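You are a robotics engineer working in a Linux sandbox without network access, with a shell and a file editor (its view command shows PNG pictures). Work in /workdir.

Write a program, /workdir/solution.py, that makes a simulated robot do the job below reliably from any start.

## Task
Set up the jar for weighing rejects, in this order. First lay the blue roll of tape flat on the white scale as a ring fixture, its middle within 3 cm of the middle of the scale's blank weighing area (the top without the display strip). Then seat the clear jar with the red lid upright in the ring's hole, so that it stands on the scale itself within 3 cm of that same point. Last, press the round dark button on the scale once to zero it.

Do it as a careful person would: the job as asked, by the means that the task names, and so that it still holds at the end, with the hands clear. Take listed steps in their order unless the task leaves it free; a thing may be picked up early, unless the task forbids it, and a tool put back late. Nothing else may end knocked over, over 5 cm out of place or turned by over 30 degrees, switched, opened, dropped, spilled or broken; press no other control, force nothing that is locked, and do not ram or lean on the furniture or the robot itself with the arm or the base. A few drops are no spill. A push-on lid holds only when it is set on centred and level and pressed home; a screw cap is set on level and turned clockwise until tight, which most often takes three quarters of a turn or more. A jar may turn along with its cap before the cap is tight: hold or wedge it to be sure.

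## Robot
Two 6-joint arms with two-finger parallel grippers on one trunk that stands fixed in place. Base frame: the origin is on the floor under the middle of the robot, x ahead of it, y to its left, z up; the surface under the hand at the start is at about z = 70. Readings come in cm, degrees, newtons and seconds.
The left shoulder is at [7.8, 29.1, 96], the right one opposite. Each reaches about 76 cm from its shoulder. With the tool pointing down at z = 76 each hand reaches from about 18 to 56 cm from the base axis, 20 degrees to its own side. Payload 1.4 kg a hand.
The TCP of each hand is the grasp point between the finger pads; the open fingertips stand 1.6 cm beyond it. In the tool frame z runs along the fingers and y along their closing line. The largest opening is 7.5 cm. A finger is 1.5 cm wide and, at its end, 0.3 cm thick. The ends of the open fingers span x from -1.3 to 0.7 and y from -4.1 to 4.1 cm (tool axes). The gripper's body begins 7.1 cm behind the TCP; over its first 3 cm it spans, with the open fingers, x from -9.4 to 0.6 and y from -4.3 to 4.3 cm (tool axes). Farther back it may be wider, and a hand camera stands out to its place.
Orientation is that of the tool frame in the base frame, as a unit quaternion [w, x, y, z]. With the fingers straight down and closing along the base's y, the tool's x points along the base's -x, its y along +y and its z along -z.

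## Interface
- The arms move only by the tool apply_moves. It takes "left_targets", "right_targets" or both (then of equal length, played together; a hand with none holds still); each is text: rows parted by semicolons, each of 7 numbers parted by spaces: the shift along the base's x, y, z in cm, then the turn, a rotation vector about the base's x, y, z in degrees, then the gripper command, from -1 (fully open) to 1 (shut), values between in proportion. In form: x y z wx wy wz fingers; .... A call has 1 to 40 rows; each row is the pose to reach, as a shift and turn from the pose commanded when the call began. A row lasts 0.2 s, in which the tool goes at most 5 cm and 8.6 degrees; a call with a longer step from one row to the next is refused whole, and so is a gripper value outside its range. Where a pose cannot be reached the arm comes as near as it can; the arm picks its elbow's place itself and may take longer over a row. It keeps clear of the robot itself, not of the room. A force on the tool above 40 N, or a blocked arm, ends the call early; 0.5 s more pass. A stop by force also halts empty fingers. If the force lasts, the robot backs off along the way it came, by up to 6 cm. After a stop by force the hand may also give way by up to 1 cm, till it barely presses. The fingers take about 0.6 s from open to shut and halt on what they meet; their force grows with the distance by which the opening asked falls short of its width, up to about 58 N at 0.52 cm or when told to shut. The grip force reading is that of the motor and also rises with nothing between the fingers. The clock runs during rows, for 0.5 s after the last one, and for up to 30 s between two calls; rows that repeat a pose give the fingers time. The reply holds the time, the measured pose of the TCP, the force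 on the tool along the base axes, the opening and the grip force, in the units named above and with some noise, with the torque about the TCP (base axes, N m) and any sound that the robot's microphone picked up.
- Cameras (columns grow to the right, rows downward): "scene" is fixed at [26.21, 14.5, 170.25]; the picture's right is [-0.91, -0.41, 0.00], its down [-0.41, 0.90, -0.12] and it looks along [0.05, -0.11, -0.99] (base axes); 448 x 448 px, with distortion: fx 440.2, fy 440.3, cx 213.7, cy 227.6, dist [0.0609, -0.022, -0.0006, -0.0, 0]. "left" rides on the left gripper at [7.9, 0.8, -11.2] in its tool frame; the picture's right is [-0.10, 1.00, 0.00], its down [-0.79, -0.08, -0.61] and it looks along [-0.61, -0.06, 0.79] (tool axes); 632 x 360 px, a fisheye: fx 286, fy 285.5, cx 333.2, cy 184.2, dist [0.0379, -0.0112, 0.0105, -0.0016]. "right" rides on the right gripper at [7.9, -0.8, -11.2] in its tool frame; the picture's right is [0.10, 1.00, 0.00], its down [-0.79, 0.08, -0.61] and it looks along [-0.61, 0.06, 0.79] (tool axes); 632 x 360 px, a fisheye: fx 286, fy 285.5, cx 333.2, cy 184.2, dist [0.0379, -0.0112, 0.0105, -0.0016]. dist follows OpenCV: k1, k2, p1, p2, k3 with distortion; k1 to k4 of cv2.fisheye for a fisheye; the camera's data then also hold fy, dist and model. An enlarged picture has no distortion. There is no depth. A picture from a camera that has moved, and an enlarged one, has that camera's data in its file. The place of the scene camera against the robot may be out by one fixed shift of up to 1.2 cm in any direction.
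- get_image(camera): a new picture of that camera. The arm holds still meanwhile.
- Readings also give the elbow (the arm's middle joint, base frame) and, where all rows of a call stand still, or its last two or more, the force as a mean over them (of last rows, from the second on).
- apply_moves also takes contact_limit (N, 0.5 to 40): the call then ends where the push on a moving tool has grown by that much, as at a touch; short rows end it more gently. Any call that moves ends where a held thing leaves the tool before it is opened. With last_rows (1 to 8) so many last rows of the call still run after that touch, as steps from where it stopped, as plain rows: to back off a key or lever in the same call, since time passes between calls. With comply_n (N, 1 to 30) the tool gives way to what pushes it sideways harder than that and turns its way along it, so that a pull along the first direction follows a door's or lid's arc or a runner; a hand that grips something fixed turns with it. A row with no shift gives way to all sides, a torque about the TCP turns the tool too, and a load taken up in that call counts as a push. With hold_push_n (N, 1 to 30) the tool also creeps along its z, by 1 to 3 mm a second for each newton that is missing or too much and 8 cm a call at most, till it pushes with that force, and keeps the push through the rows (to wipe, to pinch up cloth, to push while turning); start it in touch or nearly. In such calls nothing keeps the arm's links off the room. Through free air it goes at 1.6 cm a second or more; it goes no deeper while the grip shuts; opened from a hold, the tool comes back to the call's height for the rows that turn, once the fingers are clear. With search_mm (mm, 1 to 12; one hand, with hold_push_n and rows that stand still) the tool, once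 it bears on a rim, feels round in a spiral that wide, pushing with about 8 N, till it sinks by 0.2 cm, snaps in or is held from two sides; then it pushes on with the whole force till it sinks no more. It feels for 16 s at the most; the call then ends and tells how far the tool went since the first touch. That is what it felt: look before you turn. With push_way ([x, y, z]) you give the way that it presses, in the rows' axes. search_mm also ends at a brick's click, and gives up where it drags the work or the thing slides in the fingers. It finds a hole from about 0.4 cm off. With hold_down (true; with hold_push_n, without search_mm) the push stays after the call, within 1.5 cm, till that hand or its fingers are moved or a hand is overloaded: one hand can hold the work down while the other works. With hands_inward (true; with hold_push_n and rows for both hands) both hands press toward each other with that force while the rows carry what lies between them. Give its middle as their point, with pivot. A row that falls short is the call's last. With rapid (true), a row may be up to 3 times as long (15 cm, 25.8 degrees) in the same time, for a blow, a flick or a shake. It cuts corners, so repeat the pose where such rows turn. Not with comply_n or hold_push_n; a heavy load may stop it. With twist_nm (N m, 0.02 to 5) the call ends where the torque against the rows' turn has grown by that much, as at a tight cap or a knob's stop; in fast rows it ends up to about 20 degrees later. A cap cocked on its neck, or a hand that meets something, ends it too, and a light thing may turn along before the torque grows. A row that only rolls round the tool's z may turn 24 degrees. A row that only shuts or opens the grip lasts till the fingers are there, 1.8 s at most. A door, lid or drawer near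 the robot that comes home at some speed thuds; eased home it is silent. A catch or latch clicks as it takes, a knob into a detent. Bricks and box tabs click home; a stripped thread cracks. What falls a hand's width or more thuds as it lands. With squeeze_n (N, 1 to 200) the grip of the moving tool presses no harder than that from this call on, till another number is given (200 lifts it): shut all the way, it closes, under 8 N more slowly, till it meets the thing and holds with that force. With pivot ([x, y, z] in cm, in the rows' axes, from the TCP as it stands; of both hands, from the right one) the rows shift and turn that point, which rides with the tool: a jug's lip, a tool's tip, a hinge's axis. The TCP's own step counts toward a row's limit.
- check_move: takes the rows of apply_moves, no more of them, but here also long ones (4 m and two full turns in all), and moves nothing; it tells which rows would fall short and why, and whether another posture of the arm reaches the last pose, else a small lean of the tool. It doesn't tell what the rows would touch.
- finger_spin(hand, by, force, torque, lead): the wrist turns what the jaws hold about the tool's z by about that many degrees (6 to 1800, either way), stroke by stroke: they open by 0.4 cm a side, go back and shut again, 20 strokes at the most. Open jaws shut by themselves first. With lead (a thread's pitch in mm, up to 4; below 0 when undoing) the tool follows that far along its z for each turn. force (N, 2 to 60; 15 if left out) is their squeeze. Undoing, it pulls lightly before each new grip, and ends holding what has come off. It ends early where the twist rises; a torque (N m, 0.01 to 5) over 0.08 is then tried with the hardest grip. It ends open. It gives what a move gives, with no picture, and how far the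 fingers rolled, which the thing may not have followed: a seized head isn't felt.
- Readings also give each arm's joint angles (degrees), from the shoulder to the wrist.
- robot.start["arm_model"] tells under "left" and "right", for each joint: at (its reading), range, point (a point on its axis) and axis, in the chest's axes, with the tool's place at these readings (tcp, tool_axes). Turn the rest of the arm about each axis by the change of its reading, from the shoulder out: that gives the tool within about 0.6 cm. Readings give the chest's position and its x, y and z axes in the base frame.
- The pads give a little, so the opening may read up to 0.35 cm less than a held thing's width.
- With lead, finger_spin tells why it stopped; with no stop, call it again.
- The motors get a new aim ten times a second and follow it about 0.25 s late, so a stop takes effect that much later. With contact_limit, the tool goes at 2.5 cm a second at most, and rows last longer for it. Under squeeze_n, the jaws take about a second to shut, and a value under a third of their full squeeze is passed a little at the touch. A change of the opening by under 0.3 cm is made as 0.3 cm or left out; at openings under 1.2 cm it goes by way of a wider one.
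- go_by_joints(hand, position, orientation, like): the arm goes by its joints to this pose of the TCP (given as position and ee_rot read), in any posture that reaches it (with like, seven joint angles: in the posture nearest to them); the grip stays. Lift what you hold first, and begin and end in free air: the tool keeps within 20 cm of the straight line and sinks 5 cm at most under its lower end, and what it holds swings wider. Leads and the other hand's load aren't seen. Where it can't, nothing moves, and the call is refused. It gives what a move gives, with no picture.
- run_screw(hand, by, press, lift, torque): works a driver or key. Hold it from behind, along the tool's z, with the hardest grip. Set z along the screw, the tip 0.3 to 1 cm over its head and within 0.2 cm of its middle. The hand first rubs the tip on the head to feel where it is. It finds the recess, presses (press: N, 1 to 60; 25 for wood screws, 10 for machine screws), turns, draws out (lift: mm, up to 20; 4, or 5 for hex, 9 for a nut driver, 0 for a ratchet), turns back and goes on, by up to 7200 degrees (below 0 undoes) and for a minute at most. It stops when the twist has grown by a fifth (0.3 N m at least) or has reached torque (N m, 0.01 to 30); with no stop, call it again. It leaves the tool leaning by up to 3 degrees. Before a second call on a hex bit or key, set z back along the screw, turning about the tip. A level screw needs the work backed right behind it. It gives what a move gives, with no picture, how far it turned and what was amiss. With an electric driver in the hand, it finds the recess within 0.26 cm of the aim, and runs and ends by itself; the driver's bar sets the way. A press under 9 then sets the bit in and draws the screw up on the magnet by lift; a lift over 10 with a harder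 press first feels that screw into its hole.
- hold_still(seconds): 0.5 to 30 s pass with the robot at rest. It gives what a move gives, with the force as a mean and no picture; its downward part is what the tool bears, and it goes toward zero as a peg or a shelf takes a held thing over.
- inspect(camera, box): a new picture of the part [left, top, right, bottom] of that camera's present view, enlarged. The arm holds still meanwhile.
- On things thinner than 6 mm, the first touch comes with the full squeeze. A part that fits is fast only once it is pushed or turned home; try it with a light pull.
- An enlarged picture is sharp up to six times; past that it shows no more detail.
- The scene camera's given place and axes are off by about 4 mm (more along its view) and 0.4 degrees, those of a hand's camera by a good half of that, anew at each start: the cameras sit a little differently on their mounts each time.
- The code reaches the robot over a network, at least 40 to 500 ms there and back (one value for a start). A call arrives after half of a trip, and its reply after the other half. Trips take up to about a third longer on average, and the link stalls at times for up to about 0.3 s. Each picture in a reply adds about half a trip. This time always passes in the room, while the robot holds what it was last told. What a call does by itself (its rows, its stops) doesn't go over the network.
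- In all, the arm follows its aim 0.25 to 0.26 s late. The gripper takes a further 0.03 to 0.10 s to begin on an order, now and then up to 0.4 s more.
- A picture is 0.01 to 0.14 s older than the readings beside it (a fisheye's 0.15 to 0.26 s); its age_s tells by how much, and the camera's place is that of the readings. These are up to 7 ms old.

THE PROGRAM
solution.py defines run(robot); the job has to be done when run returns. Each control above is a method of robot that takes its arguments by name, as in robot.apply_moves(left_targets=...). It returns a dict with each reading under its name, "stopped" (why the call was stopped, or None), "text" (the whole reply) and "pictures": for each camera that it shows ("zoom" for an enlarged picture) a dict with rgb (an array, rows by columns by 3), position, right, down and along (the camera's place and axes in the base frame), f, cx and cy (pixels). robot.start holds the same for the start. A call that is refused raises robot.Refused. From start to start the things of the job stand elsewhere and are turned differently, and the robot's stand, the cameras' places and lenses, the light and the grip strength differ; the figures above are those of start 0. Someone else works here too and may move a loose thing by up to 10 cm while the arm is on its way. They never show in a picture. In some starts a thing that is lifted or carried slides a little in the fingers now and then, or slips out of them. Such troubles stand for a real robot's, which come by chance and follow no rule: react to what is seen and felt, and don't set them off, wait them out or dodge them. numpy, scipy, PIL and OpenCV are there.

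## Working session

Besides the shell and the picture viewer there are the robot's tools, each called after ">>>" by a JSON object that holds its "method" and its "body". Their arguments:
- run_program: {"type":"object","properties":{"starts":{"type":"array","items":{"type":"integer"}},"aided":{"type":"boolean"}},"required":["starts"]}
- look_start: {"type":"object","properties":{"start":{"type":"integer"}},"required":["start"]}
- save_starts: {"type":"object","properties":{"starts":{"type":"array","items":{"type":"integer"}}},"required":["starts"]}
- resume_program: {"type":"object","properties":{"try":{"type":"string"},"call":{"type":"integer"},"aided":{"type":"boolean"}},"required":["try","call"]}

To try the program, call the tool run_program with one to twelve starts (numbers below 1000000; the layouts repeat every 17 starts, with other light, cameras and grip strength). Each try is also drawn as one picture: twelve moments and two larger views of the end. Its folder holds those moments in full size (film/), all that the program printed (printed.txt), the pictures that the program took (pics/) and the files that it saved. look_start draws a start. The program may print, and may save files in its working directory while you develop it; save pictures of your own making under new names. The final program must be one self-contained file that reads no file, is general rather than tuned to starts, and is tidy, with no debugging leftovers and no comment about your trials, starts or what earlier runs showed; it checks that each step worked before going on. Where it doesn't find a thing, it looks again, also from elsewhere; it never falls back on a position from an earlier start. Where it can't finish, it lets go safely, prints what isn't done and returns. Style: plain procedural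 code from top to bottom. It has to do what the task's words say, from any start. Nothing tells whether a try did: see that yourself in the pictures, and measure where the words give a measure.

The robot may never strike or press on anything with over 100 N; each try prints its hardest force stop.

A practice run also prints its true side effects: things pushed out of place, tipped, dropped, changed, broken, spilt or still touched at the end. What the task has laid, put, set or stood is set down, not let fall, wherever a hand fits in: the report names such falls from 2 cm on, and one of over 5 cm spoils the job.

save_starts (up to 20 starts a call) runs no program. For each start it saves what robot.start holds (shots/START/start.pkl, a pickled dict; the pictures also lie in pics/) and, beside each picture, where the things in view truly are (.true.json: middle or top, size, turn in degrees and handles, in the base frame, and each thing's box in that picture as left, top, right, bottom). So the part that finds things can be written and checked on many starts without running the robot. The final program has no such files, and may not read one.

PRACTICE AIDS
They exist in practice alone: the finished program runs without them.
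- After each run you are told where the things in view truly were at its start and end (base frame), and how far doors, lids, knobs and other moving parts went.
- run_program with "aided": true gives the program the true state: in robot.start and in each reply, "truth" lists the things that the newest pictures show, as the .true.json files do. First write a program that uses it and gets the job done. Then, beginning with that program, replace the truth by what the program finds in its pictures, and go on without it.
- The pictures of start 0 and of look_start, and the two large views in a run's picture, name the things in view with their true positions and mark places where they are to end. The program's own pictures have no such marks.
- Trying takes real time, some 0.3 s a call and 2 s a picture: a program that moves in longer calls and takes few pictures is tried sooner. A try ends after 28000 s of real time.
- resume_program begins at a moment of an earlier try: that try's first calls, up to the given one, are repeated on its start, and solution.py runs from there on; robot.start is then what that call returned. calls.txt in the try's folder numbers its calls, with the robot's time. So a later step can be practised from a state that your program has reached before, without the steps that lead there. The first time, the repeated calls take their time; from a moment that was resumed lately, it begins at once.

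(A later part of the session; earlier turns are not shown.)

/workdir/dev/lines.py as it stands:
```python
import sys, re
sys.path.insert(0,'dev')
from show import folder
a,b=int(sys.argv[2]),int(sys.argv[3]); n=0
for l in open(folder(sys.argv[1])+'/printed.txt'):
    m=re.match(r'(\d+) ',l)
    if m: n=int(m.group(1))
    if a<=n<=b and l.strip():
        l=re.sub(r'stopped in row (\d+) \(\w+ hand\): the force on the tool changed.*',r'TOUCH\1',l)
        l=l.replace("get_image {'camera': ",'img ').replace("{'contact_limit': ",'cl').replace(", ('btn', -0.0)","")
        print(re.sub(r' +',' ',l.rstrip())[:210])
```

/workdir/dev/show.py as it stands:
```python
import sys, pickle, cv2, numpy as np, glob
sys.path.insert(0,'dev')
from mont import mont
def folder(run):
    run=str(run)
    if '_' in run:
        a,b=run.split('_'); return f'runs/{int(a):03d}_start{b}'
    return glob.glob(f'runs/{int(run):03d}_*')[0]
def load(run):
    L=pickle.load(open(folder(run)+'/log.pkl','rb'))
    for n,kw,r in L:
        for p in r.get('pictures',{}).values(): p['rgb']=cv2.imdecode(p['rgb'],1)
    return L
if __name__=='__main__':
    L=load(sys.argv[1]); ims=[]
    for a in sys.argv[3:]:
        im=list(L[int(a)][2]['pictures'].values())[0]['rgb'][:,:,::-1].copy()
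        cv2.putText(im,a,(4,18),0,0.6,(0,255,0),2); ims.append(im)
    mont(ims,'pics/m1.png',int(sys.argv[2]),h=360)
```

View /workdir/runs/033_start90/film.png

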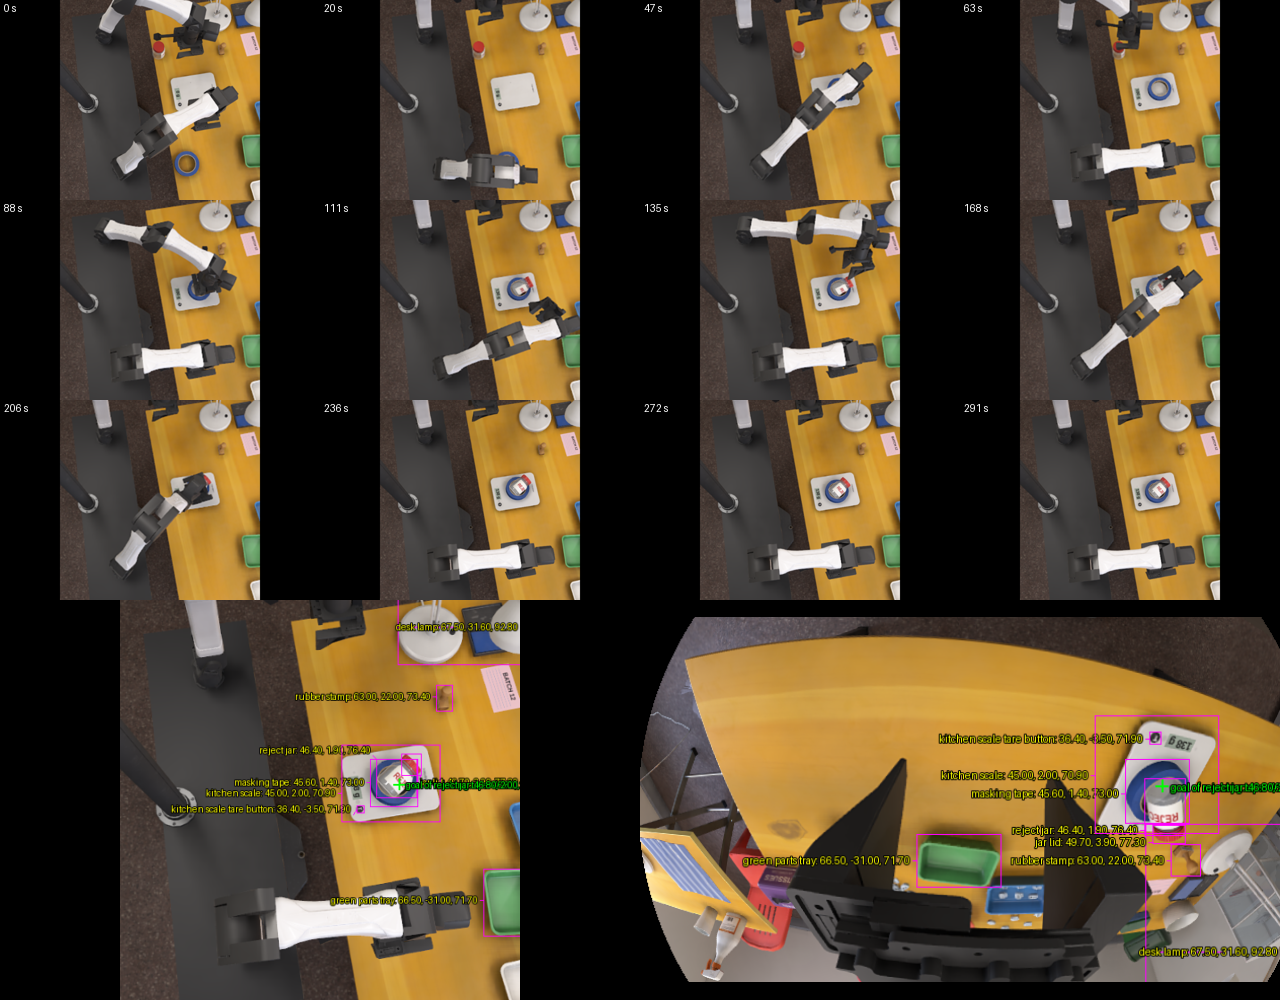

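View /workdir/runs/033_start88/film.png

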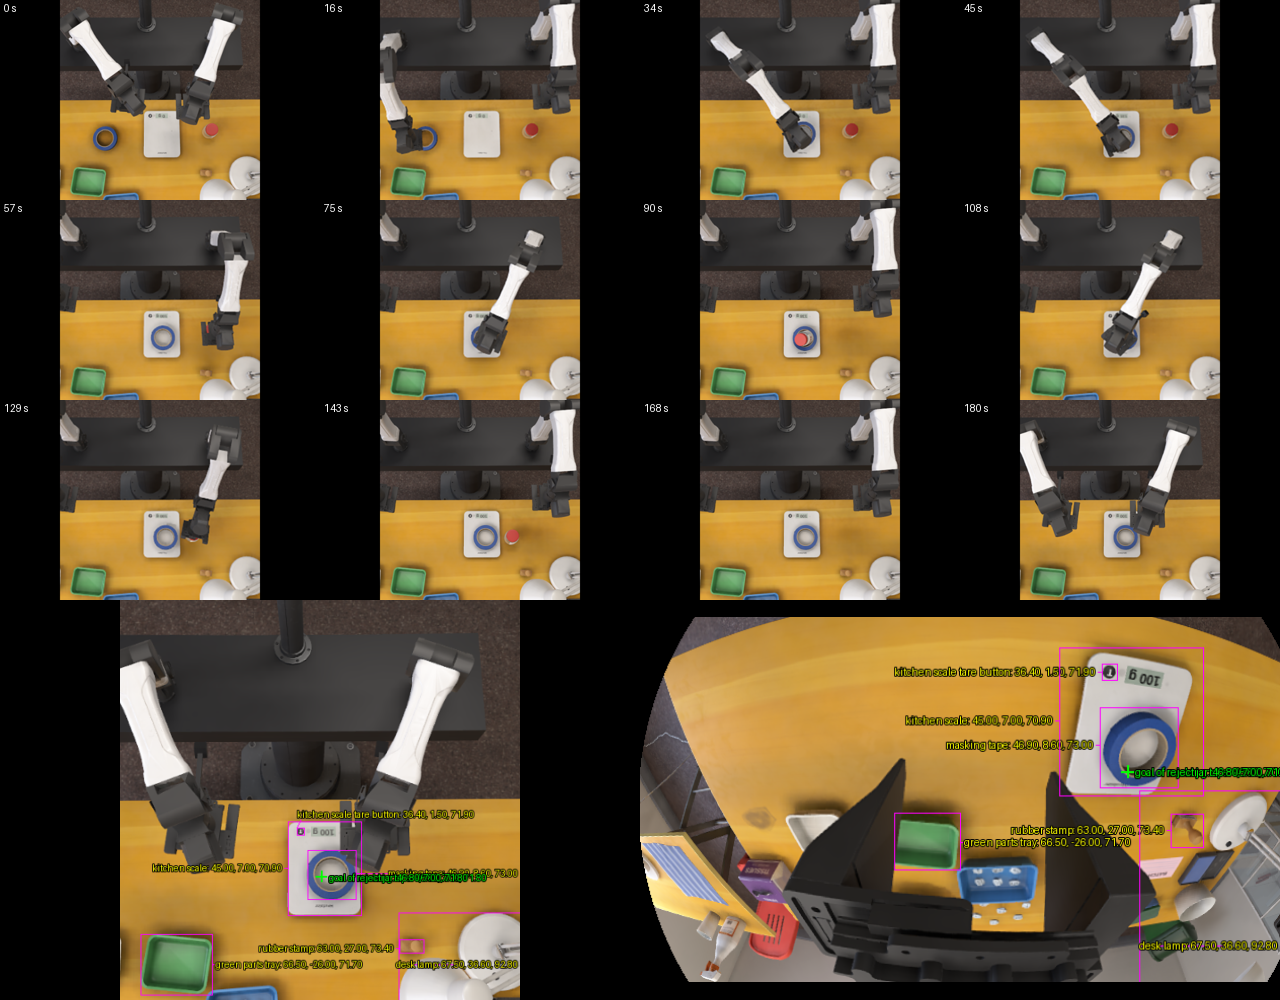

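```bash
cd /workdir && python dev/lines.py 33_88 92 148 | cut -c1-230
```

```text
92 t103.9 l 6 by [-0.53 0.89 -2.64 0.25 0.1 0.03 -1. ] -> [48.25 8.44 77.54] F [2.4, -2.2, 0.0] op 7.49 0.0
 * before grip [ 0.16 -0.11 0.61]
93 t106.1 l 4 by [ 0. 0. 0. 0. 0. 0. -0.52] {'squeeze_n': 15} -> [48.25 8.44 77.54] F [-0.4, -0.8, 0.5] op 6.32 8.5
94 img 'left'} [('tape', [47.5, 8.3, 73.0], 0), (' jar', [47.9, 7.8, 76.8], 26)]
 * held jar 5.208258326620784
95 t108.3 l 7 by [ 0. 0. 5.67 0. 0. 0. -0.52] -> [47.92 8.64 82.18] F [1.5, -1.1, -1.9] op 6.32 10.0
96 img 'left'} [('tape', [46.9, 8.6, 73.0], 0), (' jar', [47.5, 8.1, 81.3], 27)]
 * held jar 5.258258326620783
97 t110.4 l 6 by [ -1.48 -0.34 0.14 -15.25 -15.83 15.36 -0.52] -> [46.69 8.3 82.87] F [4.0, -3.0, -0.9] op 6.32 8.9
98 img 'left'} [('tape', [46.9, 8.6, 73.0], 0), (' jar', [46.5, 7.6, 82.7], 5)]
 * held jar 5.258258326620783
99 img 'left'} [('tape', [46.9, 8.6, 73.0], 0), (' jar', [46.5, 7.6, 82.7], 5)]
 * held jar 5.258258326620783
 * weak [('scale', ([47.5, 8. , 70. ]), 0.14), ('ring', ([46.6, 9.5, 71.8]), 0.12)]
 * weak [('scale', ([47.5, 8. , 70. ]), 0.14)]
 * left [ 0.34 -4. 0. ] {}
100 t112.5 l 5 by [-6.32 3.47 -0.55 -0.44 0.21 0.31 -0.52] -> [40.32 11.81 82.41] F [4.0, -2.9, -0.5] op 6.32 8.7
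101 img 'left'} [('tape', [46.9, 8.6, 73.0], 0), (' jar', [40.2, 11.1, 82.3], 4)]
 * held jar 5.258258326620783
 * weak [('ring', ([44.8, 10.1, 71.8]), 0.2)]
 * left [ 0.48 -4.48 0. ] {'scale': (([45.48, 7.53, 69.02]), 0.1, 0.32)}
102 t115.4 l 9 by [12.21 -6.98 -0.09 0.05 0.83 0.04 -0.52] -> [52.58 4.95 82.85] F [-5.0, 3.4, 0.3] op 6.32 9.3
103 img 'left'} [('tape', [46.9, 8.6, 73.0], 0), (' jar', [52.4, 4.2, 82.7], 4)]
 * held jar 5.758258326620782
 * weak [('scale', ([51. , 4.5, 70. ]), 0.01)]
 * left [ 0.48 -4.48 0. ] {}
104 img 'left'} [('tape', [46.9, 8.6, 73.0], 0), (' jar', [52.4, 4.2, 82.7], 4)]
 * held jar 5.758258326620782
105 t117.3 l 4 by [ 1.93 -1.05 -0.48 0. -0. -0. -0.52] -> [54.6 3.83 82.46] F [-5.0, 3.2, 0.0] op 6.32 9.5
106 img 'left'} [('tape', [46.9, 8.6, 73.0], 0), (' jar', [54.4, 3.1, 82.3], 4)]
 * held jar 5.758258326620782
107 t119.1 l 5 by [-1.71 3.5 -0.1 0.17 0.28 2.87 -0.52] -> [52.54 7.19 81.33] F [-0.1, 0.3, -0.7] op 6.28 13.8
108 img 'left'} [('tape', [46.9, 8.6, 73.0], 0), (' jar', [52.3, 6.4, 81.1], 6)]
 * held jar 5.258258326620783
109 t121.0 l 5 by [-1.27 3.58 1.02 -0.28 -1.09 3.08 -0.52] -> [51.31 10.75 82.46] F [4.3, -2.0, -1.7] op 6.28 13.6
110 img 'left'} [('tape', [46.9, 8.6, 73.0], 0), (' jar', [51.1, 10.0, 82.2], 5)]
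 * held jar 5.258258326620783
111 t122.8 l 5 by [-1.67 3.45 -0.12 0.03 0.08 2.9 -0.52] -> [49.73 14.2 82.43] F [6.1, -1.8, -1.6] op 6.28 14.2
112 img 'left'} [('tape', [46.9, 8.6, 73.0], 0), (' jar', [49.6, 13.6, 82.2], 4)]
 * held jar 5.308258326620783
113 t124.7 l 5 by [-1.71 3.43 -0.1 0.27 0.67 2.77 -0.52] -> [48.03 17.6 82.37] F [1.4, -1.1, -1.8] op 6.2 11.5
114 img 'left'} [('tape', [46.9, 8.6, 73.0], 0), (' jar', [47.9, 17.1, 82.2], 5)]
 * held jar 5.258258326620783
115 t126.7 l 6 by [-1.63 3.47 -1.27 -0.17 0.07 3.01 -0.52] -> [46.46 21.11 81.21] F [3.4, -0.4, -1.0] op 6.2 11.5
116 img 'left'} [('tape', [46.9, 8.6, 73.0], 0), (' jar', [46.4, 20.8, 81.0], 5)]
 * held jar 5.258258326620783
117 t128.2 l 3 by [-0.06 -0.04 -3.95 0.02 -0.09 0.06 -0.52] -> [46.61 21.07 78.07] F [-1.0, -0.3, 2.3] op 6.2 11.3
118 t129.2 l 2 by [-0.21 -0. -0.81 0.3 0.97 -0.01 -0.52] -> [46.24 21.15 77.13] F [0.2, -0.5, 1.5] op 6.2 11.5
119 img 'left'} [('tape', [46.9, 8.6, 73.0], 0), (' jar', [46.2, 20.9, 76.9], 5)]
 * held jar 5.258258326620783
120 t130.4 l 2 by [ 0.16 -0.08 -0.77 -0.09 -0.08 0.03 -0.52] -> [46.19 21.1 76.21] F [-1.6, 0.8, 1.1] op 6.2 11.5
121 t131.4 l 2 by [ 0.21 -0.03 -0.05 -0.29 -0.53 0.12 -0.52] -> [46.59 21.08 76.26] F [-1.7, 2.1, 2.0] op 6.2 11.6
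122 t132.7 l 3 by [-0.19 -0.01 -0.6 0.16 0.48 -0.16 -0.52] -> [46.59 21.01 75.78] F [0.1, 0.9, 0.9] op 6.2 11.4
 * down [ 0.19 -0.06 0.32]
123 t133.7 l 2 by [ 0. 0. -0.6 0. 0. 0. -0.52] -> [46.64 21.01 75.18] F [-0.5, 0.5, 1.5] op 6.2 11.4
124 t134.7 l 2 by [ 0. 0. -0.6 0. 0. 0. -0.52] -> [46.69 21. 74.7 ] F [-0.5, 0.3, 2.2] op 6.2 11.8
125 t135.7 l 2 by [ 0. 0. -0.6 0. 0. 0. -0.52] -> [47.18 20.91 74.62] F [-1.5, -0.1, 5.0] op 6.2 11.7
126 t137.3 l 4 by [ 0. 0. 0. 0. 0. 0. -1.] -> [46.99 20.98 74.29] F [-2.2, 0.5, 1.9] op 7.49 0.0
127 t138.6 l 3 by [ 0. 0. 2. 0. 0. 0. -1.] -> [46.33 21.12 75.2 ] F [0.5, -0.3, -2.2] op 7.49 0.1
128 t140.6 l 7 by [ 0. 0. 10.8 0. 0. 0. -1. ] -> [46.34 21.13 85.89] F [-2.9, -0.2, -0.5] op 7.49 0.0
129 t142.9 l 8 by [-15.34 10.87 9.11 4.38 34.96 13.58 -1. ] -> [31.08 31.52 95.2 ] F [0.7, -1.5, -1.7] op 7.49 0.0
130 img 'scene'} [('tape', [46.9, 8.6, 73.0], 0), (' jar', [46.9, 20.7, 74.4], 0)]
 * scene {'scale': (([44.27, 6.86, 70.24]), -0.2, 0.95), 'ring': (([46.21, 8.51, 72.04]), 0, 1.0), 'jar': (([46.29, 20.53, 70.24]), 0, 1.0)}
131 img 'left'} [('tape', [46.9, 8.6, 73.0], 0), (' jar', [46.9, 20.7, 74.4], 0)]
 * weak [('jar', ([47.2, 21.5, 70. ]), 0.47)]
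 * leaning [46.67 18.29 70.94] 17 1 0.43 0.57
 * left [ 0.54 -4.15 0. ] {'scale': (([45.38, 6.61, 69.77]), 0.8, 0.62), 'ring': (([47.34, 8.29, 71.57]), 0, 0.62)}
132 img 'right'} [('tape', [46.9, 8.6, 73.0], 0), (' jar', [46.9, 20.7, 74.4], 0)]
 * weak [('jar', ([42.1, 21.2, 70. ]), 0.49)]
 * leaning [41.76 17.86 70.95] 15 4 0.15 0.57
 * right [ 0.55 -5.04 0. ] {'scale': (([41.53, 7.81, 69.81]), 5.3, 0.7), 'ring': (([43.3 , 9.74, 71.61]), 0, 0.93)}
 * plan jar 39 left [0.26 0.97 0. ] [ 0.17 -0.04 -0.98] [46. 20.61 75.19]
133 t147.0 l 7 by [ 12.57 -10.28 -6.22 -0.78 -10.47 -14.81 -1. ] -> [43.53 21.6 89.54] F [-6.9, 0.6, -1.1] op 7.49 0.0
134 img 'left'} [('tape', [46.9, 8.6, 73.0], 0), (' jar', [46.9, 20.7, 74.4], 0)]
 * left [ 0.35 -4.18 0. ] {'scale': (([45.15, 6.92, 69.73]), 0.2, 0.76), 'ring': (([47.13, 8.59, 71.53]), 0, 0.94), 'jar': (([46.98, 20.74, 69.73]), 0, 0.9)}
135 t148.8 l 4 by [ 3.16 -0.78 -5.66 0.3 0.55 -0.1 -1. ] -> [46.71 20.93 83.92] F [-4.5, 1.4, -0.2] op 7.49 0.1
136 img 'left'} [('tape', [46.9, 8.6, 73.0], 0), (' jar', [46.9, 20.7, 74.4], 0)]
 * left [ 0.41 -4.04 0. ] {'scale': (([45.12, 7.08, 69.76]), 0.5, 0.71), 'ring': (([47.09, 8.73, 71.56]), 0, 0.91), 'jar': (([46.94, 20.87, 69.76]), 0, 0.93)}
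137 t150.3 l 2 by [-0.06 0.01 -1.91 -0.21 0.03 0. -1. ] -> [47.14 20.84 82.4 ] F [0.0, 0.3, 1.5] op 7.49 0.1
138 t151.3 l 2 by [-0.49 0.1 -0.05 0.03 0.92 -0. -1. ] -> [46.71 20.94 82.18] F [1.4, -0.1, 0.2] op 7.49 0.1
139 img 'left'} [('tape', [46.9, 8.6, 73.0], 0), (' jar', [46.9, 20.7, 74.4], 0)]
 * left [ 0.46 -4.03 0. ] {'scale': (([45.11, 7.16, 69.77]), 0.6, 0.67), 'ring': (([47.08, 8.8 , 71.57]), 0, 0.87), 'jar': (([46.91, 20.95, 69.77]), 0, 0.72)}
140 t152.8 l 2 by [-0.08 0.09 -1.16 -0.02 0.11 -0.1 -1. ] -> [46.6 21.06 81.02] F [5.4, -0.7, 1.2] op 7.49 0.1
141 t154.8 l 7 by [ 0.03 -0.03 -3.45 -0.07 -0.23 0.13 -1. ] -> [46.66 20.98 77.69] F [0.3, -0.8, 1.2] op 7.49 0.0
142 t156.6 l 6 by [-0.03 0.05 -2.97 -0.03 0.11 0.13 -1. ] -> [46.69 21.01 74.75] F [-0.7, -0.6, 1.4] op 7.49 0.1
 * before grip [ 0.06 -0.02 0.03]
143 t159.1 l 4 by [ 0. 0. 0. 0. 0. 0. -0.52] {'squeeze_n': 15} -> [46.63 21.02 74.56] F [0.9, 0.0, 1.5] op 6.2 11.4
144 img 'left'} [('tape', [46.9, 8.6, 73.0], 0), (' jar', [46.9, 20.6, 74.4], 0)]
 * held jar 5.139058054559791
145 t161.5 l 8 by [ 0. 0. 6.43 0. 0. 0. -0.52] -> [45.92 21.15 79.77] F [-0.1, 0.4, -3.2] op 6.01 0.0
146 t163.1 l 4 by [ 0. 0. 0. 0. 0. 0. -1.] -> [46. 21.08 79.91] F [0.9, -0.3, -2.5] op 7.49 0.1 [('heard', 'thud, thud')]
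147 t164.3 l 3 by [ 0. 0. 2. 0. 0. 0. -1.] -> [46.06 21.08 81.91] F [1.1, -0.2, -2.0] op 7.49 0.0
148 t165.8 l 4 by [ 0. 0. 4.09 0. 0. 0. -1. ] -> [46.14 21.06 86.02] F [2.0, -0.3, -1.8] op 7.49 0.1
```

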